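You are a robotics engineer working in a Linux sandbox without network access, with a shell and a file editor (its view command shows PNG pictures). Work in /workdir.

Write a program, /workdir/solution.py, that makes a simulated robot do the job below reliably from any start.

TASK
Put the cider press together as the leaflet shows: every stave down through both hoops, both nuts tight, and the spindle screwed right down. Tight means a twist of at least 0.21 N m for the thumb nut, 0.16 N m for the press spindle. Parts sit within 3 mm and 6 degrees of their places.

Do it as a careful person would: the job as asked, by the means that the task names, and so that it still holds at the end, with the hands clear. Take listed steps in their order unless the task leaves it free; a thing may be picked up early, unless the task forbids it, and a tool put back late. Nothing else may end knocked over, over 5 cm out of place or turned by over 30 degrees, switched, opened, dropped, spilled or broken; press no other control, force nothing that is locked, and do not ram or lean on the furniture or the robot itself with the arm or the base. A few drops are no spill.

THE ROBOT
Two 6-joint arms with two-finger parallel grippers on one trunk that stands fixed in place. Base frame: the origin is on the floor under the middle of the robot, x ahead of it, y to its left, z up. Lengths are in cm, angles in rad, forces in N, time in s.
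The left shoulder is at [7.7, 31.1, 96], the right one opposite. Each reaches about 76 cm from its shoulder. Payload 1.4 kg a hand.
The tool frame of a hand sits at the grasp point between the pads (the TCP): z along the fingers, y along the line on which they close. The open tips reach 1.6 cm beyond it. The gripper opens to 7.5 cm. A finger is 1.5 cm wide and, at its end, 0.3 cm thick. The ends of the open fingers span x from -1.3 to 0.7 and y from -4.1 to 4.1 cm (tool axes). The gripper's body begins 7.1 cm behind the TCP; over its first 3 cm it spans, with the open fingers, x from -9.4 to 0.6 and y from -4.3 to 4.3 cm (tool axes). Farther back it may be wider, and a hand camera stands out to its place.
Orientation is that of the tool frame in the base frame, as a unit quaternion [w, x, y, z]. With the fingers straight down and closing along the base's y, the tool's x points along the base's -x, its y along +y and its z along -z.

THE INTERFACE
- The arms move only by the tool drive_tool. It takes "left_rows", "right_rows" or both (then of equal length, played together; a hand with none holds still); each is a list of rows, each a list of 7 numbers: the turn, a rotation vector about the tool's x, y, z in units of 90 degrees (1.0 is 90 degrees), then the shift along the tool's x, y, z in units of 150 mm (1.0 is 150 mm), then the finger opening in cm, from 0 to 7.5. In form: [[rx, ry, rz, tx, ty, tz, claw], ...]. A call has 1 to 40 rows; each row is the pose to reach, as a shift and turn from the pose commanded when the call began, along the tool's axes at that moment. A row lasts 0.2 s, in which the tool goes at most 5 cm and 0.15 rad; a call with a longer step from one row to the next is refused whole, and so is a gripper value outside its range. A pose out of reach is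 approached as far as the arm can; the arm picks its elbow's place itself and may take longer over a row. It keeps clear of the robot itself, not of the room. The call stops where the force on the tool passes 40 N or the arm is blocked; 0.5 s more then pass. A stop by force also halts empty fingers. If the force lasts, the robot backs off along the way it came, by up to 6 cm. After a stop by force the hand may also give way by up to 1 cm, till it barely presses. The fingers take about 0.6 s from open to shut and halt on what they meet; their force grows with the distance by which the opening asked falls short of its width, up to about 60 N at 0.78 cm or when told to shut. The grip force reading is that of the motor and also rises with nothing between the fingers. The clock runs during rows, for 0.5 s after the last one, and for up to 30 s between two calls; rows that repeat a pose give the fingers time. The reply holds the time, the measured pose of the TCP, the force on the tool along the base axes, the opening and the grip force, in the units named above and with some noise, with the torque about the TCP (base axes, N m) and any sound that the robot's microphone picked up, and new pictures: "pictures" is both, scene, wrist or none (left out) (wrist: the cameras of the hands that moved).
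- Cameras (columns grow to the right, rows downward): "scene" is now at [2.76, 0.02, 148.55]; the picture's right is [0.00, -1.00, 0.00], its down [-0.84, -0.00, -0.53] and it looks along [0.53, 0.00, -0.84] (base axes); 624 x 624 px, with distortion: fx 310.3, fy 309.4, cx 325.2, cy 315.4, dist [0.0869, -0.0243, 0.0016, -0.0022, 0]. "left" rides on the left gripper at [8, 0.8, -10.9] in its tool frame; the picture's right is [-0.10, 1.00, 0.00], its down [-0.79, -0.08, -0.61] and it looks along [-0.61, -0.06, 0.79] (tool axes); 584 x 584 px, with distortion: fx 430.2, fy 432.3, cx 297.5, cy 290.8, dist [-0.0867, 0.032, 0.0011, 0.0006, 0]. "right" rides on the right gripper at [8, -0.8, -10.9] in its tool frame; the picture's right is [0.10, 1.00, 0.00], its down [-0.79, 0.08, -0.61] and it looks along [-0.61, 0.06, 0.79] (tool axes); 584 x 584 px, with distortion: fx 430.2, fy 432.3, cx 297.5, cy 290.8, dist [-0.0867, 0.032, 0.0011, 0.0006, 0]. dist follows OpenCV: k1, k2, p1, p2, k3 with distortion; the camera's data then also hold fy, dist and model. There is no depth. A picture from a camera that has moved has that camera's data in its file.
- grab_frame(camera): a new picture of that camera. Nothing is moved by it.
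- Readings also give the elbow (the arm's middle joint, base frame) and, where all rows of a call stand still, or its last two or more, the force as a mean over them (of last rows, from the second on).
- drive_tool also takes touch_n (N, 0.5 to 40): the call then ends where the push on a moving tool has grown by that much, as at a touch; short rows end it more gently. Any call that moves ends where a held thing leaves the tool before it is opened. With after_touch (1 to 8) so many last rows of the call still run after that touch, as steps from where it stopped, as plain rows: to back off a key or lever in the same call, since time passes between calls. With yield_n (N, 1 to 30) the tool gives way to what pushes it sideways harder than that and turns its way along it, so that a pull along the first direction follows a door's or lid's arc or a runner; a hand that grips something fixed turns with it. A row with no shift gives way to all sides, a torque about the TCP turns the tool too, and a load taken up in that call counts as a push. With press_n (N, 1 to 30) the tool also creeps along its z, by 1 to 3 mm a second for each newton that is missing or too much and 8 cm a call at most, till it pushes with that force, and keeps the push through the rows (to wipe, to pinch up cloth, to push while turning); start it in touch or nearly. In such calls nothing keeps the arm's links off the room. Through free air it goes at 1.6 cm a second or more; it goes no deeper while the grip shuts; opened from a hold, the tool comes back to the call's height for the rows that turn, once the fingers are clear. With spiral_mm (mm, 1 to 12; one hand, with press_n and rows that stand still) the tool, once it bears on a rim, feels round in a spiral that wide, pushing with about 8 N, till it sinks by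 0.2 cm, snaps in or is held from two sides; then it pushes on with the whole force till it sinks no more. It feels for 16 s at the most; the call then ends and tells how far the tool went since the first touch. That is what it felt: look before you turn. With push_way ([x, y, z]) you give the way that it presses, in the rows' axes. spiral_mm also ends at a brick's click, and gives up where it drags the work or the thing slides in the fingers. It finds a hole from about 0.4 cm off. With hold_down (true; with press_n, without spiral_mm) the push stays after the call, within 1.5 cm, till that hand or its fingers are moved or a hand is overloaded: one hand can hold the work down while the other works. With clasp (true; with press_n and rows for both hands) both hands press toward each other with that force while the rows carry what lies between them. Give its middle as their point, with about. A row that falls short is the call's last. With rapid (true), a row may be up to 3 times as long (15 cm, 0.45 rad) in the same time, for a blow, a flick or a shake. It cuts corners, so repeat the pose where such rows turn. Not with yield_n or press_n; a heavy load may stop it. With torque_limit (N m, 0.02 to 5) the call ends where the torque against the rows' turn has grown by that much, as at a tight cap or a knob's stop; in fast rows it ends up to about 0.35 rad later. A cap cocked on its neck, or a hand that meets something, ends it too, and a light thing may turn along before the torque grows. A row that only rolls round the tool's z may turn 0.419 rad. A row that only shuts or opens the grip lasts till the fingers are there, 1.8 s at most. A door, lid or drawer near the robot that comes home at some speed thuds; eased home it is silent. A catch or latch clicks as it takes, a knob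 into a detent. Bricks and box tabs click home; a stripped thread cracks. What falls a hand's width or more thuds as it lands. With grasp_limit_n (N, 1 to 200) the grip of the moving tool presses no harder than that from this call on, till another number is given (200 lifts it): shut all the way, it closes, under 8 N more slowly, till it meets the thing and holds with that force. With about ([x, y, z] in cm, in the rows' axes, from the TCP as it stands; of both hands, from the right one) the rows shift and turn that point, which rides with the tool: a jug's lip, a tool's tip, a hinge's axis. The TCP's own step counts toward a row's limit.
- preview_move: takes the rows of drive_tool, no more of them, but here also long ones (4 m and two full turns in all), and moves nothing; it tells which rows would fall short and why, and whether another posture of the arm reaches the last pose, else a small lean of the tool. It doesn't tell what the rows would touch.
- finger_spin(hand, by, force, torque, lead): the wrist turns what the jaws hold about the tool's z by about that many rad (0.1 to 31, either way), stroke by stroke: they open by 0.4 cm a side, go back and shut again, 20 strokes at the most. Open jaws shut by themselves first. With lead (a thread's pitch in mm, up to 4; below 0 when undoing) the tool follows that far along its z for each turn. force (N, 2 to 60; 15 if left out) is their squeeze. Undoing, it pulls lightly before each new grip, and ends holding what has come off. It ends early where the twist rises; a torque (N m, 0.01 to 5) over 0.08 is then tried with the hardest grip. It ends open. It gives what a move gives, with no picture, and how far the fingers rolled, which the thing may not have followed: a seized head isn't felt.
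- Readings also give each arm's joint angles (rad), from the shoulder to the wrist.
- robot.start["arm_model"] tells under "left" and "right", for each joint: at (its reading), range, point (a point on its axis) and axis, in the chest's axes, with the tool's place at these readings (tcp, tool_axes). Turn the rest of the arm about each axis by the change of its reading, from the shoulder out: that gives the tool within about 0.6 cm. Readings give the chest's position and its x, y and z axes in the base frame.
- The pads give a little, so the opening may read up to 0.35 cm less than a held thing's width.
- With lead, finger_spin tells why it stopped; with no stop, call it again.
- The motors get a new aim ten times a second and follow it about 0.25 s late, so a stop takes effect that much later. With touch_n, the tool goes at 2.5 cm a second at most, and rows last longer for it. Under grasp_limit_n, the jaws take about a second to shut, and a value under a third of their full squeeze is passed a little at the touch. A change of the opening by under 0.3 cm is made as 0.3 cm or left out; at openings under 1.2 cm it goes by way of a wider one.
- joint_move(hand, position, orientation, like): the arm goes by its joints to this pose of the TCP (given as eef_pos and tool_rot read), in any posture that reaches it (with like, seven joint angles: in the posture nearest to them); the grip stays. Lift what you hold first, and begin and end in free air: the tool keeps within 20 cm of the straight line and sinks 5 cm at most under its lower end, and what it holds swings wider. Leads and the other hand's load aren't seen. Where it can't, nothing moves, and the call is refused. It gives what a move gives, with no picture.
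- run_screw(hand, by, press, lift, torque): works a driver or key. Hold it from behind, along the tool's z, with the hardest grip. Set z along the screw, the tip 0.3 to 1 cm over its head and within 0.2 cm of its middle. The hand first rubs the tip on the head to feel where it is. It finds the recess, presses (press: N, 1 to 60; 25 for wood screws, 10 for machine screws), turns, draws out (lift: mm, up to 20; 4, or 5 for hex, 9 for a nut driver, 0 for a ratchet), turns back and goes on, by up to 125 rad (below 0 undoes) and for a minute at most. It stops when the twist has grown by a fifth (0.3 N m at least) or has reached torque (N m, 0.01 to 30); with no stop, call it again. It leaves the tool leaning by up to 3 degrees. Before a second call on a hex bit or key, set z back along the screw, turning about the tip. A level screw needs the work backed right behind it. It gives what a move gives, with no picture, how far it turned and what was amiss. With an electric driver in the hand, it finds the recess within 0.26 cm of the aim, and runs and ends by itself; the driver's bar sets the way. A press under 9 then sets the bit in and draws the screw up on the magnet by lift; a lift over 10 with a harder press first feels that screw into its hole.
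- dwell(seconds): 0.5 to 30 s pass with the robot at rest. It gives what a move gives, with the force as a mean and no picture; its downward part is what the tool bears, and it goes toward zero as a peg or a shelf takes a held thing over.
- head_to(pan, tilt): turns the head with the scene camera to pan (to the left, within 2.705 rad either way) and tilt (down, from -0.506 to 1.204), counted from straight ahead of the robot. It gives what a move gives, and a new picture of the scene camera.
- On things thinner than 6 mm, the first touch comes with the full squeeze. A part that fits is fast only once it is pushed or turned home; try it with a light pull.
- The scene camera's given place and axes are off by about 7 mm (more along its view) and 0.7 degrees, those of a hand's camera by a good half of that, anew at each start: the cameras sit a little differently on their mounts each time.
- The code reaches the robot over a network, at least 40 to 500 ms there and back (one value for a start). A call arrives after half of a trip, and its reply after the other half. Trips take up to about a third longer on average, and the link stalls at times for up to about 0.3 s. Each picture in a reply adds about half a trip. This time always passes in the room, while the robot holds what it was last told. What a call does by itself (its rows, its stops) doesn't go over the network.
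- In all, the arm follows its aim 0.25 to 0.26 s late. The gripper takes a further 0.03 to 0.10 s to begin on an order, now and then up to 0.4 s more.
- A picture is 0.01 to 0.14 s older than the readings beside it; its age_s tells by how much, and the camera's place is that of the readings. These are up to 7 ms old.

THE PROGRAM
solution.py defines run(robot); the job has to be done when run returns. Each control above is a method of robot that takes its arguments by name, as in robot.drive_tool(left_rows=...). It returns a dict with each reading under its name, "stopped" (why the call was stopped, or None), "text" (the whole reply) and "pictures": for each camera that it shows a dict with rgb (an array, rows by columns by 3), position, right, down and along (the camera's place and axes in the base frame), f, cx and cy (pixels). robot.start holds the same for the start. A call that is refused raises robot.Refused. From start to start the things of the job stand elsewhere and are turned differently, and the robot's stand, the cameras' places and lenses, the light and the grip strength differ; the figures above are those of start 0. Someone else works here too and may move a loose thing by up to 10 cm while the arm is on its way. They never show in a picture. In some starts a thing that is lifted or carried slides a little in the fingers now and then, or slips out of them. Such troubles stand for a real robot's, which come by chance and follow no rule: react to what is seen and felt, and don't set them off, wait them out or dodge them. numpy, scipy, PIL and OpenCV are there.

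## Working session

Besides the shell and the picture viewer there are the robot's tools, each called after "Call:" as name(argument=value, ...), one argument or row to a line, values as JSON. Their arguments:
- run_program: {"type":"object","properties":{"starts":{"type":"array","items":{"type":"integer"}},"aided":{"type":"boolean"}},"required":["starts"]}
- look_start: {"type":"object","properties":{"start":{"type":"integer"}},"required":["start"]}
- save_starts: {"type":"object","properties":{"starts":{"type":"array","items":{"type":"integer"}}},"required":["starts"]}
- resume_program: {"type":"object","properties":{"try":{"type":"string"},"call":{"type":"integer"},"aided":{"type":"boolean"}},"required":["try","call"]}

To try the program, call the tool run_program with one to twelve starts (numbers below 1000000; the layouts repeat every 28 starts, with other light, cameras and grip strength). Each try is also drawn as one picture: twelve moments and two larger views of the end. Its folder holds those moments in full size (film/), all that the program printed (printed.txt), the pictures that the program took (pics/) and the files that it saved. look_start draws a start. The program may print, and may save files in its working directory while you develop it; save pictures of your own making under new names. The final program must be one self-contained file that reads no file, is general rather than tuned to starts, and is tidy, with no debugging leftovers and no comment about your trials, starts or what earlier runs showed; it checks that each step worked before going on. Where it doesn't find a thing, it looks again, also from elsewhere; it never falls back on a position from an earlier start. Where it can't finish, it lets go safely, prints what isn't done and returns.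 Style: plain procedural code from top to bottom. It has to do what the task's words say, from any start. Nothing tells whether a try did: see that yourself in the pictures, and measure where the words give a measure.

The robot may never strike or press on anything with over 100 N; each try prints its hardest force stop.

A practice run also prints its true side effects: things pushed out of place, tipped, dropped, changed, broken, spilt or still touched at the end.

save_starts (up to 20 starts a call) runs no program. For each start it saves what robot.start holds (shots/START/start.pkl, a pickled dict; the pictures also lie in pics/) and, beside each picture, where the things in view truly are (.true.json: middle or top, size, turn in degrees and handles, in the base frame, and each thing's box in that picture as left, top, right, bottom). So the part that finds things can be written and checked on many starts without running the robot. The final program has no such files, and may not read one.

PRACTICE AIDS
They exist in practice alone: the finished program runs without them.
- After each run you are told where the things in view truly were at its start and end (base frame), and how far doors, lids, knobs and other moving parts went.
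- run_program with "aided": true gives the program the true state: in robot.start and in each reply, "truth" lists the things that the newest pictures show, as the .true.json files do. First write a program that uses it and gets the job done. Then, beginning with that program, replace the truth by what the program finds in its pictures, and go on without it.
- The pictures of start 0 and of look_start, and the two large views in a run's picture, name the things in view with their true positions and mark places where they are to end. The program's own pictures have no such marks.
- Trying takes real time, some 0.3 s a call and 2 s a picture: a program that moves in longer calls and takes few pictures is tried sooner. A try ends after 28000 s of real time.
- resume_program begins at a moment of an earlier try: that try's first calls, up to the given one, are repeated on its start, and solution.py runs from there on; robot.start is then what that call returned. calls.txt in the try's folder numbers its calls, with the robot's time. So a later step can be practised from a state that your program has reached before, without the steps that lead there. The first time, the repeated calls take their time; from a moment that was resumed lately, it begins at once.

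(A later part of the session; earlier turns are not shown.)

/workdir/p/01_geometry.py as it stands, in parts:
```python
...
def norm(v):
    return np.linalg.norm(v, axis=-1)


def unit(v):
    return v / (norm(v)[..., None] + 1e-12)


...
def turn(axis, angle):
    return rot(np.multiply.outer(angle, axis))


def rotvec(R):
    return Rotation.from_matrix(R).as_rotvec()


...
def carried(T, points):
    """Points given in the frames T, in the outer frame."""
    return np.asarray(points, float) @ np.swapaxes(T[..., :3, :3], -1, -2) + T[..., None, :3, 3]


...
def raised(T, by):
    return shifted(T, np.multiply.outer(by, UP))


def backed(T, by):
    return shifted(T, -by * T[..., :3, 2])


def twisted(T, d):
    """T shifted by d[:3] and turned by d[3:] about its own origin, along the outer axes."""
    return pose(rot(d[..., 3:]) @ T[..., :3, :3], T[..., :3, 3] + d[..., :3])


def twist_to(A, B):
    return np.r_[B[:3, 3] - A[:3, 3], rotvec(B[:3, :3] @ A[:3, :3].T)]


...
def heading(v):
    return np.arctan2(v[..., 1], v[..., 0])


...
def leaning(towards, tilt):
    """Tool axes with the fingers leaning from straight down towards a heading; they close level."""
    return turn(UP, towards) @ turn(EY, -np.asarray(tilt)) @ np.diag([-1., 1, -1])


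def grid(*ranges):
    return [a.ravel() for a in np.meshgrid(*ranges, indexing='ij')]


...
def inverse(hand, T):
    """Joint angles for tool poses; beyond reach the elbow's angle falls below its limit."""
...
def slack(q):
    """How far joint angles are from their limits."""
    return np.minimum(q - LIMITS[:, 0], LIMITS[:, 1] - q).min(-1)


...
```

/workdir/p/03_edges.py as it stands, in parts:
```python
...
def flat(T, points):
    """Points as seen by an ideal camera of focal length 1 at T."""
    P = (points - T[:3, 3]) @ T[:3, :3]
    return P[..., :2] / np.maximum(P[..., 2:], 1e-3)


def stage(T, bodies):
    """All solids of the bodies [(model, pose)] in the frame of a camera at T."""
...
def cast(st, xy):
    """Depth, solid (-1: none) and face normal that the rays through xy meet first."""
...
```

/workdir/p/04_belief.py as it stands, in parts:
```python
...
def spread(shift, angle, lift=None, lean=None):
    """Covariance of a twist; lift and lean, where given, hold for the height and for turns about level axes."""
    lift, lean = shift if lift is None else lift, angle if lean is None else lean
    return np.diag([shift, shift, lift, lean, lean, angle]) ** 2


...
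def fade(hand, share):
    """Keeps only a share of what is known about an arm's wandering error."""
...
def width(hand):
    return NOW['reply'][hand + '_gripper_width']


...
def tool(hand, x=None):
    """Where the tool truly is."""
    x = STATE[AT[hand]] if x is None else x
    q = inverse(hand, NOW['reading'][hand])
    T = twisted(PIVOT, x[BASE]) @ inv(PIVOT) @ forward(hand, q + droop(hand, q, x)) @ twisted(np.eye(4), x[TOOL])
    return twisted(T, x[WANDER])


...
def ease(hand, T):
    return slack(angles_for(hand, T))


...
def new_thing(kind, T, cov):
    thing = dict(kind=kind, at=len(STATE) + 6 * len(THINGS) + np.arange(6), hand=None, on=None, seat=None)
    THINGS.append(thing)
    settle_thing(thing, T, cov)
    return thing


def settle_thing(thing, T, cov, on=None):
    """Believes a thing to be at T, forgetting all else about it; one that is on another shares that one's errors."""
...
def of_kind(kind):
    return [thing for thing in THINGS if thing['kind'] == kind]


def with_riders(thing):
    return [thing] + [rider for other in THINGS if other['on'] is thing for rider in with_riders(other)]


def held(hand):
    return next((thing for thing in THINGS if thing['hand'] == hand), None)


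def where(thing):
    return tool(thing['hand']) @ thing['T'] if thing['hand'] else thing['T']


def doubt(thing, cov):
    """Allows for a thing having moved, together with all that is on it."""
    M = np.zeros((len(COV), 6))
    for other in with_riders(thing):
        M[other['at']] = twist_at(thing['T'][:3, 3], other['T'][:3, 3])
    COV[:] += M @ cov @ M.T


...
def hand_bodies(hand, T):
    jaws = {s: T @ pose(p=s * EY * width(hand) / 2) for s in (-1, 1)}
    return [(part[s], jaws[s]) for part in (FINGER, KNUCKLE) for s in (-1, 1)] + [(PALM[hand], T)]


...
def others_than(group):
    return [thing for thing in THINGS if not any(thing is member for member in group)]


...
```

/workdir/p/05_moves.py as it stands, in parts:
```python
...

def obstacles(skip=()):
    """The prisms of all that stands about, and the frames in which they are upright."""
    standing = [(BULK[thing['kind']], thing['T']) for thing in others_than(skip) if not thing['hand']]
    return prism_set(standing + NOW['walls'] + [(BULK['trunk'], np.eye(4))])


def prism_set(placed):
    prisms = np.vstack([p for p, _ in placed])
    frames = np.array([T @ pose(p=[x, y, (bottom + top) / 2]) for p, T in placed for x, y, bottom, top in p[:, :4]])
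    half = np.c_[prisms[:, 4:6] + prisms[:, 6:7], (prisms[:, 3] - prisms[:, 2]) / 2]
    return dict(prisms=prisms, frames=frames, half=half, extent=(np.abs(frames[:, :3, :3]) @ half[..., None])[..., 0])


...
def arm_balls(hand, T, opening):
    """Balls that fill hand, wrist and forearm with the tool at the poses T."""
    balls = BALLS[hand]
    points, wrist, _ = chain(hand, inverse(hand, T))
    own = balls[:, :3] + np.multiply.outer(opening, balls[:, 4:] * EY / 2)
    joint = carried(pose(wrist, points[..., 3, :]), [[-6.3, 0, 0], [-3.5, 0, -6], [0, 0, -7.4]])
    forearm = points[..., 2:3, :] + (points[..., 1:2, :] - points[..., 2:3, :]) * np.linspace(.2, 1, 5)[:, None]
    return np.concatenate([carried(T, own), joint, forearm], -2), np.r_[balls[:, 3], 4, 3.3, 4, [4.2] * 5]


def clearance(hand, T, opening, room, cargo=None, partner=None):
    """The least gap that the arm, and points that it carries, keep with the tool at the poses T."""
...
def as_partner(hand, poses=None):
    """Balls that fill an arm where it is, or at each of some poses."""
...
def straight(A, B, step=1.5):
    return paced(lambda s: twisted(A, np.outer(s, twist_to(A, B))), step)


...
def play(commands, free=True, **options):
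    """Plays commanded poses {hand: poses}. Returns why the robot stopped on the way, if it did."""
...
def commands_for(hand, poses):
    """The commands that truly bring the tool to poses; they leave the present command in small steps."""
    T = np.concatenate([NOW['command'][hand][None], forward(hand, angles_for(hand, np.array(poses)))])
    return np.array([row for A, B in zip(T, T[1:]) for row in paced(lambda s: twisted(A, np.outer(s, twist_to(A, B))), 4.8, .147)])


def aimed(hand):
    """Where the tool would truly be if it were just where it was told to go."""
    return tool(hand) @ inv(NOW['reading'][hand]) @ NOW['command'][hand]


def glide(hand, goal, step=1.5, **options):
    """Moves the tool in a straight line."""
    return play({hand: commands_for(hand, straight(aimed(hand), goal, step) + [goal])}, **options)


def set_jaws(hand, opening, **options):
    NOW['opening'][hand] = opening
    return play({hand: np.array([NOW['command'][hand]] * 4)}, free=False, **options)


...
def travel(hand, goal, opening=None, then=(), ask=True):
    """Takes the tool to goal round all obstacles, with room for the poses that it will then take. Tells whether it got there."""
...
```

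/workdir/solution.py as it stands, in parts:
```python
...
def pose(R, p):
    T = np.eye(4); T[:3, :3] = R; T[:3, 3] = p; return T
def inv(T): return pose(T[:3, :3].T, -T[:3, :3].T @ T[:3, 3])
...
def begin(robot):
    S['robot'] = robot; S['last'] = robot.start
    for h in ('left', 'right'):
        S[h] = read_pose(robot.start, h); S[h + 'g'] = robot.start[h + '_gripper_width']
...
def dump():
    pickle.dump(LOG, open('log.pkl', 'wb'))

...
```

```bash
cd /workdir; cat > p/07_plan.py <<'E'


# ---------------------------------------------------------------- choosing grips

def grips(spots, tilts=np.radians(np.arange(-60, 121, 7.5))):
    """Tool poses in a thing's frame, with the widths gripped and a cost, for spots (point, headings, width, cost)."""
    found = []
    for point, headings, across, cost in spots:
        towards, tilt = grid(np.radians(headings), tilts)
        found.append((backed(pose(leaning(towards, tilt), point), 1.), np.full(len(tilt), across), cost + .25 * (tilt - .35) ** 2))
    return [np.concatenate(a) for a in zip(*found)]


def face_grips():
    """Grips on the two faces of the spindle's knob."""
    towards, roll = grid(np.radians(ALL_ROUND), [-np.pi / 2, np.pi / 2])
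    T = backed(pose(leaning(towards, np.pi / 2) @ turn(UP, roll), (SHAFT + .78) * UP), 2.55)
    return T, np.full(len(T), 1.56), np.full(len(T), .3)


ALL_ROUND = np.arange(0, 360, 15)
GRIPS = dict(
    hoop=grips([(turn(UP, np.radians(a)) @ [5.03, 0, 5.35], [a - 90, a + 90], 1.98, 0) for a in (36, 72, 108, 144, 216, 252, 288, 324)]),
    stave=grips([([0, 0, z], headings, across, cost) for z, cost in ((8.3, .02), (7.6, 0))
                 for headings, across in (([0, 180], 1.2), ([90, 270], 2.3))]),
    plunger=grips([([0, 0, z], ALL_ROUND, 2.38, cost) for z, cost in ((8.7, 0), (7.6, .02))]),
    sleeve=grips([([0, 0, z], ALL_ROUND, 1.96, cost) for z, cost in ((3.7, 0), (2.4, .03))]),
    beam=grips([([x, 0, 1.08], [0, 180], 3.2, .04 * abs(x)) for x in (0, -3, 3)]),
    nut=grips([([0, 0, 1.08], ALL_ROUND, 3., 0)]),
    spindle=[np.concatenate(a) for a in zip(grips([([0, 0, SHAFT + .5], ALL_ROUND, 2 * KNOB, 0)]), face_grips())])
TURNED_OVER = {kind: pose(turn(EX, np.pi), height * UP) for kind, height in dict(stave=9, sleeve=5.6, nut=1.6).items()}
# How far above its seat a part clears the press, and how far above it the close fit begins.
CLEAR = dict(hoop=9.4, stave=9., plunger=9., sleeve=8.8, beam=3.2, nut=1.46, spindle=2.3)
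ENTRY = dict(CLEAR, stave=6.2, plunger=6.2)
APPROACH, JAW_GAP = 6., 1.3


def alike(kind, T):
    """The poses in which a part is just as it is at T."""
    return T @ pose(turn(UP, np.radians(ALL_ROUND if kind in ROUND else [0, 180])))


def upright(T):
    return T[2, 2] > .95


def lift_for(thing):
    return 4. if thing['on'] else 2.


def pick_ease(hand, thing, start, tools, across, room):
    """How well a hand takes a thing at start with each of the tool poses; below 0 it cannot."""
    way = np.array([tools, backed(tools, APPROACH / 3), backed(tools, APPROACH), raised(tools, lift_for(thing))])
    worth = np.where(np.abs(tools[:, 2, 1]) < .3, np.minimum(ease(hand, way).min(0) - .04, .25), -1)
    good = np.flatnonzero(worth > 0)
    gap = clearance(hand, way[:3, good], across[good] + JAW_GAP, room).min(0, initial=9)
    worth[good] = np.where(gap > .17, worth[good] + .2 * np.minimum(gap, .5), -1)
    return worth


def best_plan(thing, goals, rise, start=None, drops=(0.,), hands=HANDS):
    """The best hand and grip for taking a thing from start and lowering it by rise to one of the goals, or None.

    Where the hand cannot go all the way down, it may let go at the least of the heights drops that it gets to.
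    """
    kind = thing['kind']
    start = thing['T'] if start is None else start
    grip, across, cost = GRIPS[kind]
    number = np.arange(len(goals))
    if kind in TURNED_OVER and not upright(start):
        grip, across, cost = np.concatenate([grip, TURNED_OVER[kind] @ grip]), np.tile(across, 2), np.tile(cost, 2)
        goals, number = np.concatenate([goals, goals @ TURNED_OVER[kind]]), np.tile(number, 2)
    room, best = obstacles([thing]), None
    with_thing = prism_set([(BULK[kind], start)] + standing([thing]))
    for hand in hands:
        taking = pick_ease(hand, thing, start, start @ grip, across, with_thing)
        g, k = grid(np.flatnonzero(taking > 0), np.arange(len(goals)))
        put = goals[k] @ grip[g]
        near = slack(inverse(hand, raised(put, rise))) > -.1
        g, k, put = g[near], k[near], put[near]
        room_left = ease(hand, np.array([put, raised(put, rise + 1.5)])).min(0) - .04
        worth = np.where(room_left > 0, taking[g] + np.minimum(room_left, .25) * 1.5 - cost[g], -9)
        order = np.argsort(-worth)[:min(np.sum(worth > -9), 400)]
        for some in np.array_split(order, len(order) // 25 + 1):
            if not len(some) or best and worth[some[0]] + .2 < best['worth']:
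                break
            heights = np.r_[drops, np.linspace(drops[-1], rise, 5)[1:]]
            gap = clearance(hand, raised(put[some], heights[:, None]), across[g[some]] + .7, room)
            gap = np.minimum.accumulate(gap[::-1])[::-1][:len(drops)]
            total = np.where(gap > .17, worth[some] + .25 * np.minimum(gap, .8) - .12 * np.array(drops)[:, None], -9)
            d, j = np.unravel_index(total.argmax(), total.shape)
            if total[d, j] > (best['worth'] if best else -9):
                i = some[j]
                best = dict(worth=total[d, j], hand=hand, grip=grip[g[i]], across=across[g[i]], goal=goals[k[i]],
                            number=number[k[i]], drop=drops[d])
    return best


def lookouts(hand, point, distances):
    """Tool poses from which a hand's camera sees a point, just below the fingertips."""
    towards, tilt, far = grid(heading(point - SHOULDER[hand]) + np.linspace(-1.6, 1.6, 13), np.arange(.1, 1.25, .22), distances)
    R = leaning(towards, tilt)
    return pose(R, point - far[:, None] * (R @ [-.31, 0, .95]) - R @ MOUNT[hand][:3, 3])


def shown(hand, T, points, bodies):
    """The share of some points that a hand's camera sees past bodies, with the tool at T."""
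    C = T @ MOUNT[hand]
    xy = flat(C, points)
    depth = cast(stage(C, bodies + hand_bodies(hand, T)), xy)[0]
    return np.mean((depth > (points - C[:3, 3]) @ C[:3, 2] - .5) & (np.abs(xy) < .6).all(1))


def watch(hand, points, way):
    """Brings a hand to where its camera sees points from another side than the other hand, which will take the poses way."""
    centre, worker = points.mean(0), OTHER[hand]
    poses = np.concatenate([tool(hand)[None], lookouts(hand, centre, [21, 26, 32])])
    sight = centre - (poses @ MOUNT[hand])[:, :3, 3]
    theirs = unit(centre - (way[0] @ MOUNT[worker])[:3, 3])
    worth = np.minimum(norm(np.cross(unit(sight), theirs)), .9) - .015 * norm(sight) - .8 * np.abs(unit(sight)[:, 2] + .55)
    worth[0] += .2
    good = np.flatnonzero(ease(hand, poses) > .06)
    good = good[clearance(hand, poses[good], width(hand), obstacles(), partner=as_partner(worker, way)) > 2]
    good = good[np.argsort(-worth[good])[:25]]
    bodies = hand_bodies(worker, way[0])
    seen = np.array([shown(hand, poses[i], points, bodies) for i in good])
    for i in good[seen > .3][np.argsort(-(worth[good] + seen)[seen > .3])[:3]]:
        if i == 0 or travel(hand, poses[i], ask=False):
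            return True
    return False
E
python - <<'E'
s=open('/workdir/p/05_moves.py').read()
s=s.replace('''def obstacles(skip=()):
    """The prisms of all that stands about, and the frames in which they are upright."""
    standing = [(BULK[thing['kind']], thing['T']) for thing in others_than(skip) if not thing['hand']]
    return prism_set(standing + NOW['walls'] + [(BULK['trunk'], np.eye(4))])
''','''def standing(skip=()):
    """All that stands about, as [(prisms, pose)]."""
    things = [(BULK[thing['kind']], thing['T']) for thing in others_than(skip) if not thing['hand']]
    return things + NOW['walls'] + [(BULK['trunk'], np.eye(4))]


def obstacles(skip=()):
    return prism_set(standing(skip))
''')
s=s.replace("own = balls[:, :3] + np.multiply.outer(opening, balls[:, 4:] * EY / 2)","own = balls[:, :3] + np.multiply.outer(opening, balls[:, 4:] * EY / 2)")
open('/workdir/p/05_moves.py','w').write(s)
E
cat > p/08_work.py <<'E'


# ---------------------------------------------------------------- taking and fitting parts

def press():
    return with_riders(of_kind('pan')[0])


def relook(cams, thing, company=()):
    """Looks at a standing thing again, allowing for ever more that it may have moved. Tells whether it is there."""
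    base = thing
    while base['on']:
        base = base['on']
    group = [thing] + [other for other in with_riders(base) + list(company) if other is not thing]
    for shift, angle, least in ((.08, .005, .36), (.8, .1, .36)):
        before = COV.copy()
        doubt(base, spread(shift, angle, 0, 0))
        if see(cams, group, least):
            return True
        COV[:] = before
    return False


def set_load(hand, mass):
    at = AT[hand][LOAD]
    COV[at], COV[:, at] = 0, 0
    STATE[at], COV[at, at] = mass, (mass / 2) ** 2


def take(thing, plan):
    """Grips a thing and lifts it. Tells whether it is in the hand."""
    hand, grip = plan['hand'], plan['grip']
    planned = thing['T']
    if not travel(hand, backed(planned @ grip, APPROACH), plan['across'] + JAW_GAP, then=[planned @ grip]):
        return False
    if not relook([snap(hand)], thing):
        thing['lost'] = True
        return False
    moved = twist_to(planned, thing['T'])
    if norm(moved[:3]) > .6 or norm(moved[3:]) > .1:
        return False
    goal = thing['T'] @ grip
    stopped = play({hand: commands_for(hand, straight(aimed(hand), backed(goal, 2.5)) + straight(backed(goal, 2.5), goal, .7) + [goal])})
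    trace('at grip', thing['kind'], twist_to(goal, tool(hand)), NOW['reply'][hand + '_wrist_force'])
    if not stopped:
        set_jaws(hand, 0.)
    trace('width', width(hand), plan['across'], NOW['reply'][hand + '_grip_force'])
    if stopped or abs(width(hand) + .1 - plan['across']) > .45:
        set_jaws(hand, plan['across'] + JAW_GAP)
        glide(hand, backed(aimed(hand), APPROACH))
        return False
    lift, off = lift_for(thing), twist_to(np.eye(4), inv(tool(hand)) @ goal) * [1, 0, 1, 0, 1, 0]
    settle_thing(thing, twisted(np.eye(4), off) @ inv(grip), spread(.12, .025))
    thing.update(hand=hand, seat=None)
    set_load(hand, MASS[thing['kind']])
    glide(hand, raised(aimed(hand), lift), 1.)
    return holds(hand, plan)


def holds(hand, plan):
    """Tells whether the hand still has its load; one that is gone counts as lost."""
    if width(hand) > plan['across'] - .6:
        return True
    thing = held(hand)
    settle_thing(thing, where(thing), spread(1., .1))
    thing.update(hand=None, lost=True)
    set_load(hand, 0.)
    return False


def let_go(hand, T, cov, on=None):
    """Opens the hand, believing its load to come to rest at T, and draws back."""
    thing, opening = held(hand), width(hand) + .8
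    set_jaws(hand, opening)
    settle_thing(thing, T, cov, on)
    thing['hand'] = None
    set_load(hand, 0.)
    withdraw(hand)


def withdraw(hand):
    """Takes the open fingers away from what is between them."""
    start, room = aimed(hand), obstacles()
    ways = np.array([backed(start, 4.5), raised(backed(start, 2.5), 2.5), raised(start, 4.5), backed(start, 3.)])
    steps = np.array([twisted(start, np.outer([.2, .4, .7, 1], twist_to(start, T))) for T in ways])
    gap = clearance(hand, steps, width(hand), room, partner=as_partner(OTHER[hand]))
    worth = np.minimum(gap.min(1), .25) * 4 + .2 * np.minimum(gap[:, -1], 1.5) - 9 * (ease(hand, ways) < .02)
    glide(hand, ways[worth.argmax()], 1.)


def seat_pose(seat):
    return seat['on']['T'] @ seat['T']


def misfit(thing, seat):
    """How far a part is from its seat: sideways (at its fitting points), in height, and in tilt."""
    D = inv(seat_pose(seat)) @ where(thing)
    points = np.array([[-ROD, 0, 0], [ROD, 0, 0]]) if thing['kind'] in ('hoop', 'beam') else np.zeros((1, 3))
    D = D @ TURNED_OVER[thing['kind']] if D[2, 2] < 0 and thing['kind'] in TURNED_OVER else D
    there = carried(D, points)
    return norm(there[:, None, :2] - points[:, :2]).min(1).max(), there[:, 2].max(), np.arccos(min(D[2, 2], 1))


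def see_held(hand, cams):
    """Measures where a hand's load is against the press. Tells whether both were seen."""
    thing, pan = held(hand), of_kind('pan')[0]
    for slip, angle, shift in ((.08, .015, .03), (.6, .15, .5)):
        before = COV.copy()
        doubt(thing, np.diag([slip, .03, slip, angle / 3, angle, angle / 3]) ** 2)
        doubt(pan, spread(shift, shift / 10, 0, 0))
        if see(cams, [thing] + press(), .33):
            return True
        COV[:] = before
    return False


def fit_in(thing, plan, seat):
    """Lowers a held part to its seat, checking by sight that it goes in. Tells whether it is there, still held."""
    hand, kind = plan['hand'], thing['kind']
    way_round = inv(seat_pose(seat)) @ plan['goal']

    def above(height):
        return raised(seat_pose(seat) @ way_round, height) @ inv(thing['T'])

    way = above(np.array([ENTRY[kind] + 1, CLEAR[kind] + 1.5, ENTRY[kind] / 2, plan['drop']]))
    if not travel(hand, way[1], then=way) or not holds(hand, plan):
        return False
    mouths = [[-ROD, 0, 0], [ROD, 0, 0]] if kind in ('hoop', 'beam') else [[0, 0, 0]]
    marks = carried(raised(seat_pose(seat), ENTRY[kind] + 5.6 * (kind == 'hoop')), mouths)
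    eyes = [hand] + [OTHER[hand]] * watch(OTHER[hand], (marks[:, None] + np.r_[np.eye(3), -np.eye(3)]).reshape(-1, 3), way)
    if not see_held(hand, [snap(eye) for eye in eyes]):
        return False
    for _ in range(5):
        glide(hand, above(ENTRY[kind] + .7), 1.)
        if not holds(hand, plan) or not see_held(hand, [snap(eye) for eye in eyes]):
            return False
        trace('over', kind, misfit(thing, seat))
        glide(hand, above(ENTRY[kind] + .35), .2)
        trace('near', kind, misfit(thing, seat))
        stopped = glide(hand, above(ENTRY[kind] - 1.), .15)
        trace('felt', kind, misfit(thing, seat), NOW['reply'][hand + '_wrist_force'])
        COV[AT[hand][WANDER], AT[hand][WANDER]] += np.repeat([.2, .006], 3) ** 2
        seen = see_held(hand, [snap(eye) for eye in eyes])
        trace('in', kind, misfit(thing, seat), seen)
        if seen and not stopped and misfit(thing, seat)[1] < ENTRY[kind] - .55:
            stopped = glide(hand, above(plan['drop'] + .1), .5)
            trace('down', kind, misfit(thing, seat), NOW['reply'][hand + '_wrist_force'])
            return not stopped and holds(hand, plan)
        glide(hand, raised(aimed(hand), 1.7), .5)
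        fade(hand, 0.)
    return False
E
cat > p/dev.py <<'E'


import pickle, time, os, sys
np.set_printoptions(precision=2, suppress=True, linewidth=200, formatter={'float': lambda x: '%.2f' % x})
DEV = dict(n=0, t0=time.time(), truth={}, pics=[], save=True, out=open('out.txt', 'a'))
NAMES = {'press pan': 'pan', 'hoop frame': 'hoop', 'stave': 'stave', 'wooden plunger': 'plunger', 'crossbeam': 'beam', 'spacer sleeve': 'sleeve', 'thumb nut': 'nut', 'press spindle': 'spindle'}
MIDDLE = dict(pan=[0, -1.4, 9], hoop=[0, 0, 3.1], stave=[0, 0, 4.5], plunger=[0, 0, 5.25], beam=[0, 0, 1.15], sleeve=[0, 0, 2.8], nut=[0, 0, .8], spindle=[0, 0, 4.05])
def fmt(a):
    if isinstance(a, (float, np.floating)): return '%.2f' % a
    if isinstance(a, (tuple, list)): return '(' + ' '.join(fmt(x) for x in a) + ')'
    return str(a)
def trace(*a):
    print('[%d %.0f]' % (DEV['n'], NOW['reply']['time_s']), *map(fmt, a), file=DEV['out'], flush=True)
def trace_play(commands, reply, stopped, options):
    if stopped: trace('STOP', list(commands), stopped[:150], [reply[h + '_wrist_force'] for h in commands])
def trace_match(cams, edges, w, shift): DEV['match'] = cams, edges, w, shift
def overlay(cam, edge, w, shift):
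    im = cv2.resize(cam['rgb'][..., ::-1].astype(np.uint8), None, fx=2, fy=2, interpolation=cv2.INTER_CUBIC)
    for p, wi in zip((edge['uv'] + edge['n'] * shift[:, None] + .5) * 2 - .5, w):
        cv2.circle(im, (int(p[0] * 16), int(p[1] * 16)), 18, (255, 80, 0) if wi > .25 else (0, 255, 255), -1, cv2.LINE_AA, 4)
    return im if cam['name'] == 'scene' else im[::-1, ::-1]
def trace_see(cams, group, points, worth, u):
    DEV['fits'] = DEV.get('fits', 0) + 1
    trace('  see%d' % DEV['fits'], '+'.join(c['name'][0] for c in cams), ' '.join('%s:%d/%.2f' % (t['kind'][:3], n, w) for t, n, w in zip(group, points, worth) if n or t is group[0]), '|u|=%.1f' % norm(u))
    if DEV['save'] and points.sum():
        _, edges, w, shift = DEV['match']; cut = np.cumsum([len(e['uv']) for e in edges])[:-1]
        os.makedirs('o', exist_ok=True)
        cv2.imwrite('o/%03d.jpg' % DEV['fits'], np.hstack([overlay(*a) for a in zip(cams, edges, np.split(w, cut), np.split(shift, cut))]), [cv2.IMWRITE_JPEG_QUALITY, 80])
def truth_of(thing):
    c = carried(where(thing), [MIDDLE.get(thing['kind'], [0, 0, 0])])[0]
    cand = [t for t in DEV.get('last_truth', []) if NAMES.get(t['name']) == thing['kind']]
    if cand:
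        t = min(cand, key=lambda t: norm(np.array(t['centre']) - c)); return np.array(t['centre']) - c, t.get('tilt')
def trace_belief(group):
    t = truth_of(group[0])
    if t and group[0]['kind'] != 'pan':
        p = truth_of(of_kind('pan')[0]); trace('    truth-belief', group[0]['kind'], t[0], 'tilt', t[1], 'pan', p and p[0])
class Spy:
    def __init__(self, robot): self.robot, self.start, self.Refused = robot, robot.start, robot.Refused; DEV['last_truth'] = robot.start.get('truth', [])
    def __getattr__(self, name):
        def call(**k):
            DEV['n'] += 1; r = getattr(self.robot, name)(**k)
            if r.get('truth'): DEV['last_truth'] = r['truth']
            extra = {a: b for a, b in r.items() if 'sound' in a or 'heard' in a or 'micro' in a}
            if extra: trace('SOUND', extra)
            for a in r:
                if a not in DEV.setdefault('keys', set(self.start)): DEV['keys'].add(a); trace('newkey', a, str(r[a])[:80])
            return r
        return call
def snapshot(tag):
    pickle.dump(dict(n=DEV['n'], NOW={k: v for k, v in NOW.items() if k != 'robot'}, STATE=STATE, COV=COV, THINGS=THINGS, MOUNT=MOUNT), open('snap_%s.pkl' % tag, 'wb'))
    trace('SNAPSHOT', tag, 'call', DEV['n'], 'real %.0f cpu %.0f' % (time.time() - DEV['t0'], time.process_time()))
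def restore(robot, path):
    d = pickle.load(open(path, 'rb')); NOW.update(d['NOW'], robot=robot); STATE[:] = d['STATE']; COV[:] = d['COV']; THINGS[:] = d['THINGS']; MOUNT.update(d['MOUNT']); DEV['n'] = d['n']
def trace_arms():
    for h in HANDS:
        x = STATE[AT[h]]; d = np.degrees
        trace(h, 'base', x[:3], d(x[3:6]), 'zeros', d(x[ZEROS]), 'give', d(x[GIVE]), 'tool', x[TOOL][:3], d(x[TOOL][3:]), 'mount', MOUNT[h][:3, 3])
E
cat > p/x1.py <<'E'
def run(robot):
    robot = Spy(robot); begin(robot)
    def P(x, y, yaw, z=74): return pose(turn(UP, np.radians(yaw)), [x, y, z])
    B = pickle.load(open('/workdir/ba_state.pkl', 'rb'))[0]
    for k, T in B:
        if k == 'stave':
            t = new_thing(k, T, 0 * np.eye(6)); settle_thing(t, T, spread(.06, .01, .02), of_kind('rack')[0])
        else: new_thing(k, T, spread(.3, .02, 0, 0) if k != 'spindle' else spread(.3, .1, .1))
    for h in HANDS:
        start, cams = MOUNT[h], []
        for kind, far in dict(left=(('rack', 34), ('pan', 34), ('beam', 28)), right=(('hoop', 32), ('plunger', 30), ('pan', 34)))[h]:
            t = of_kind(kind)[0]; p = t['T'][:3, 3] + 3 * UP
            poses = lookouts(h, p, [far]); poses = poses[ease(h, poses) > .1]
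            poses = poses[clearance(h, poses, 7.5, obstacles()) > 2.9]
            T = poses[RANDOM.integers(len(poses))]
            trace('travel', travel(h, T, 7.5))
            cam = snap(h); cams.append(cam); fit_mount(cams, start)
            see([cam], with_riders(t)); see([cam], others_than(with_riders(t)))
    trace_arms(); snapshot('cal')
    pan, hoop, beam = (of_kind(k)[0] for k in ('pan', 'hoop', 'beam'))
    def S(on, x, y, z, a=0.): return dict(on=on, T=pose(turn(UP, a), [x, y, z]))
    jobs = [(hoop, S(pan, 0, 0, FLOOR))]
    jobs += [(of_kind('stave')[i], S(hoop, SLOT * np.cos(a), SLOT * np.sin(a), 0, a + np.pi / 2)) for i, a in ((0, 0), (1, np.pi / 5), (2, 2 * np.pi / 5))]
    jobs += [(of_kind('plunger')[0], S(hoop, 0, 0, 0))]
    jobs += [(t, S(pan, x, 0, 9.2)) for t, x in zip(of_kind('sleeve'), (-ROD, ROD))] + [(beam, S(pan, 0, 0, 14.8))]
    for n, (t, seat) in enumerate(jobs):
        k = t['kind']
        for attempt in range(2):
            plan = best_plan(t, alike(k, seat_pose(seat)), CLEAR[k], drops=(0, .6, 1.2, 1.8) if k == 'stave' else (0.,))
            trace('PLAN', k, plan and (plan['hand'], plan['worth'], plan['across'], plan['drop'], np.degrees(np.arccos(-plan['grip'][2, 2]))))
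            if plan and take(t, plan): break
        else: continue
        ok = fit_in(t, plan, seat); trace('FIT', k, ok)
        if not ok: break
        let_go(plan['hand'], plan['goal'] if 0 else seat_pose(seat) @ inv(seat_pose(seat)) @ pose(plan['goal'][:3, :3], seat_pose(seat)[:3, 3]), spread(.08, .01, .1), seat['on'])
        trace('after', relook([snap(h) for h in HANDS], t), misfit(t, seat)); snapshot(str(n))
    trace_arms()
E
cat > mk.sh <<'E'
#!/bin/bash
# mk.sh files... : practice build
cd /workdir; cat p/0*.py p/dev.py "$@" > solution.py; python -c "import ast;ast.parse(open('solution.py').read())"; python -m pyflakes solution.py 2>/dev/null | head
E
chmod +x mk.sh; ./mk.sh p/x1.py
cat > fake.py <<'E'
# kinematic stand-in for the robot: no pictures, perfect tracking
class Refused(Exception): pass
class Fake:
    Refused = Refused
    def __init__(self, k):
        self.start = pickle.load(open(f'/workdir/shots/{k}/start.pkl', 'rb')); self.r = dict(self.start); self.t = 0
        self.T = {h: pose(Rotation.from_quat(np.roll(self.start[h + '_tool_rot'], -1)).as_matrix(), self.start[h + '_eef_pos']) for h in HANDS}
        self.across = {}
    def drive_tool(self, **k):
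        r = dict(self.r); r['stopped'] = None
        for h in HANDS:
            rows = np.array(k.get(h + '_rows', []))
            if not len(rows): continue
            assert len(rows) <= 40
            D = np.concatenate([np.eye(4)[None], pose(rot(rows[:, :3] * np.pi / 2), rows[:, 3:6] * 15)])
            assert norm(np.diff(D[:, :3, 3], axis=0)).max() <= 5 and norm(rotvec(D[1:, :3, :3] @ np.swapaxes(D[:-1, :3, :3], 1, 2))).max() <= .15
            T = self.T[h] @ D; s = slack(inverse(h, T[1:])).min()
            if s < -.02: trace('FAKE out of reach', h, s)
            self.T[h] = T[-1]; r[h + '_eef_pos'] = T[-1, :3, 3]; r[h + '_tool_rot'] = np.roll(Rotation.from_matrix(T[-1, :3, :3]).as_quat(), 1)
            r[h + '_gripper_width'] = rows[-1, 6] if rows[-1, 6] > 0 else DEV.get('across', 0) - .1; n = len(rows)
        self.t += .2 * n + .7; r['time_s'] = self.t; self.r = r; return r
    def grab_frame(self, camera): self.t += .3; return self.start
    def head_to(self, **k): return dict(self.r, pictures=self.start['pictures'])
def see(cams, group, least=.3):
    for t in group: t['worth'] = .6
    return True
def fit_mount(*a): pass
def snap(name): DEV['snaps'] = DEV.get('snaps', 0) + 1; return dict(name=name)
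_take = take
def take(thing, plan): DEV['across'] = plan['across']; return _take(thing, plan)
E
mkdir -p f; cd f; rm -f out.txt; cat ../solution.py ../fake.py > t.py; echo "run(Fake(22))" >> t.py; time OMP_NUM_THREADS=1 python t.py; grep -v 'over\|near\|felt\|\] in\|width' out.txt
```

```text
[1 4] travel True
[3 12] travel True
[4 15] travel True
[5 18] travel True
[6 22] travel True
[8 30] travel True
[8 30] left base [0.00 0.00 0.00] [0.00 0.00 0.00] zeros [0.00 0.00 0.00 0.00 0.00 0.00] give [0.06 0.54 0.83 0.83] tool [0.00 0.00 0.00] [0.00 0.00 0.00] mount [8.00 0.80 -11.00]
[8 30] right base [0.00 0.00 0.00] [0.00 0.00 0.00] zeros [0.00 0.00 0.00 0.00 0.00 0.00] give [0.06 0.54 0.83 0.83] tool [0.00 0.00 0.00] [0.00 0.00 0.00] mount [8.00 -0.80 -11.00]
[8 30] SNAPSHOT cal call 8 real 0 cpu 1
[8 30] PLAN hoop (right 0.92 1.98 0.00 30.00)
[10 39] at grip hoop [-0.00 0.00 -0.00 0.00 0.00 0.00] (-0.10 -1.20 -0.60)
[18 62] down hoop (0.01 0.09 0.00) (-0.10 -1.20 -0.60)
[18 62] FIT hoop True
[20 66] after True (0.00 -0.00 0.00)
[20 66] SNAPSHOT 0 call 20 real 1 cpu 2
[20 66] PLAN stave (left 0.75 1.20 0 30.00)
[22 75] at grip stave [-0.00 -0.00 -0.00 -0.00 0.00 0.00] (0.30 0.30 0.10)
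[31 106] down stave (0.00 0.10 0.00) (0.30 0.30 0.10)
[31 106] FIT stave True
[33 109] after True (0.00 -0.00 0.00)
[33 109] SNAPSHOT 1 call 33 real 2 cpu 2
[33 109] PLAN stave (left 0.60 2.30 1.20 30.00)
[35 117] at grip stave [-0.00 -0.00 -0.00 -0.00 0.00 -0.00] (0.30 0.30 0.10)
[42 135] down stave (0.00 1.30 0.00) (0.30 0.30 0.10)
[42 135] FIT stave True
[44 139] after True (0.00 0.00 0.00)
[44 139] SNAPSHOT 2 call 44 real 2 cpu 2
[44 139] PLAN stave (left 0.60 2.30 1.20 30.00)
[46 147] at grip stave [-0.00 -0.00 -0.00 -0.00 0.00 -0.00] (0.30 0.30 0.10)
[53 165] down stave (0.00 1.30 0.00) (0.30 0.30 0.10)
[53 165] FIT stave True
[55 168] after True (0.00 -0.00 0.00)
[55 168] SNAPSHOT 3 call 55 real 2 cpu 3
[55 168] PLAN plunger (left 0.92 2.38 0.00 22.50)
[57 176] at grip plunger [-0.00 0.00 -0.00 0.00 0.00 0.00] (0.30 0.30 0.10)
[64 193] down plunger (0.01 0.10 0.00) (0.30 0.30 0.10)
[64 193] FIT plunger True
[66 197] after True (0.00 -0.00 0.00)
[66 197] SNAPSHOT 4 call 66 real 3 cpu 3
[66 197] PLAN sleeve (right 0.88 1.96 0.00 45.00)
[68 203] at grip sleeve [-0.01 0.00 -0.00 0.00 0.00 0.00] (-0.10 -1.20 -0.60)
[77 231] down sleeve (0.00 0.10 0.00) (-0.10 -1.20 -0.60)
[77 231] FIT sleeve True
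[79 235] after True (0.00 0.00 0.00)
[79 235] SNAPSHOT 5 call 79 real 3 cpu 4
[79 235] PLAN sleeve (left 0.92 1.96 0.00 30.00)
[82 249] at grip sleeve [-0.00 0.00 -0.00 0.00 0.00 0.00] (0.30 0.30 0.10)
[90 270] down sleeve (0.00 0.10 0.00) (0.30 0.30 0.10)
[90 270] FIT sleeve True
[92 274] after True (0.00 0.00 0.00)
[92 274] SNAPSHOT 6 call 92 real 4 cpu 5
[92 274] PLAN beam (left 0.90 3.20 0.00 22.50)
[94 279] at grip beam [-0.00 0.00 -0.00 0.00 0.00 -0.00] (0.30 0.30 0.10)
[101 294] down beam (0.01 0.10 0.00) (0.30 0.30 0.10)
[101 294] FIT beam True
[103 298] after True (0.00 -0.00 0.00)
[103 298] SNAPSHOT 7 call 103 real 4 cpu 5
[103 298] left base [0.00 0.00 0.00] [0.00 0.00 0.00] zeros [0.00 0.00 0.00 0.00 0.00 0.00] give [0.06 0.54 0.83 0.83] tool [0.00 0.00 0.00] [0.00 0.00 0.00] mount [8.00 0.80 -11.00]
[103 298] right base [0.00 0.00 0.00] [0.00 0.00 0.00] zeros [0.00 0.00 0.00 0.00 0.00 0.00] give [0.06 0.54 0.83 0.83] tool [0.00 0.00 0.00] [0.00 0.00 0.00] mount [8.00 -0.80 -11.00]
real	0m5.358s
user	0m4.529s
sys	0m0.543s
```

Call:
run_program(
  starts=[22],
  aided=true,
)

```text
start 22: the program ran to its end; ended at 328 s after 182 calls; force stops 0; side effects: none; picture: runs/009_start22/film.png
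truly, at the start (base frame, cm): press pan middle [45.1, 7.0, 83.0], turned -83.0 degrees; hoop frame middle [55.4, -29.9, 77.1], turned -100.0 degrees; stave middle [36.3, 51.1, 79.1], turned -88.0 degrees; stave middle [36.5, 46.5, 79.1], turned -88.0 degrees; stave middle [36.7, 41.9, 79.1], turned -88.0 degrees; stave middle [36.9, 37.3, 79.1], turned -88.0 degrees; stave middle [37.1, 32.7, 79.1], turned -88.0 degrees; stave middle [41.5, 51.3, 79.1], turned -88.0 degrees; stave middle [41.7, 46.7, 79.1], turned -88.0 degrees; stave middle [41.9, 42.1, 79.1], turned -88.0 degrees; stave middle [42.1, 37.5, 79.1], turned -88.0 degrees; stave middle [42.3, 33.0, 79.1], turned -88.0 degrees; wooden plunger middle [34.1, -13.1, 79.2], turned -85.0 degrees; crossbeam middle [26.5, 8.4, 75.1], turned 90.0 degrees; spacer sleeve middle [32.6, -31.6, 76.8], turned -50.0 degrees; spacer sleeve middle [26.5, -12.8, 76.8], turned 81.0 degrees
truly, at the end (base frame, cm): press pan middle [45.1, 7.0, 83.0], turned -83.0 degrees; hoop frame middle [46.5, 7.1, 80.1], turned -83.0 degrees; stave middle [47.1, 2.1, 81.5], turned -173.0 degrees; stave middle [49.9, 3.5, 81.5], turned -137.0 degrees; stave middle [51.4, 6.1, 81.5], turned -99.0 degrees; stave middle [36.9, 37.3, 79.1], turned -88.0 degrees; stave middle [37.1, 32.7, 79.1], turned -88.0 degrees; stave middle [41.7, 46.7, 79.1], turned -88.0 degrees; stave middle [41.9, 42.1, 79.1], turned -88.0 degrees; stave middle [42.1, 37.5, 79.1], turned -88.0 degrees; stave middle [42.3, 33.0, 79.1], turned -88.0 degrees; wooden plunger middle [46.5, 7.1, 82.2], turned -109.0 degrees; crossbeam middle [46.5, 7.2, 89.9], turned 97.0 degrees; spacer sleeve middle [45.4, 15.6, 86.0], turned -43.0 degrees; spacer sleeve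 middle [47.6, -1.3, 86.0], turned 42.0 degrees; thumb nut middle [49.4, -13.4, 74.8], turned 51.0 degrees
```

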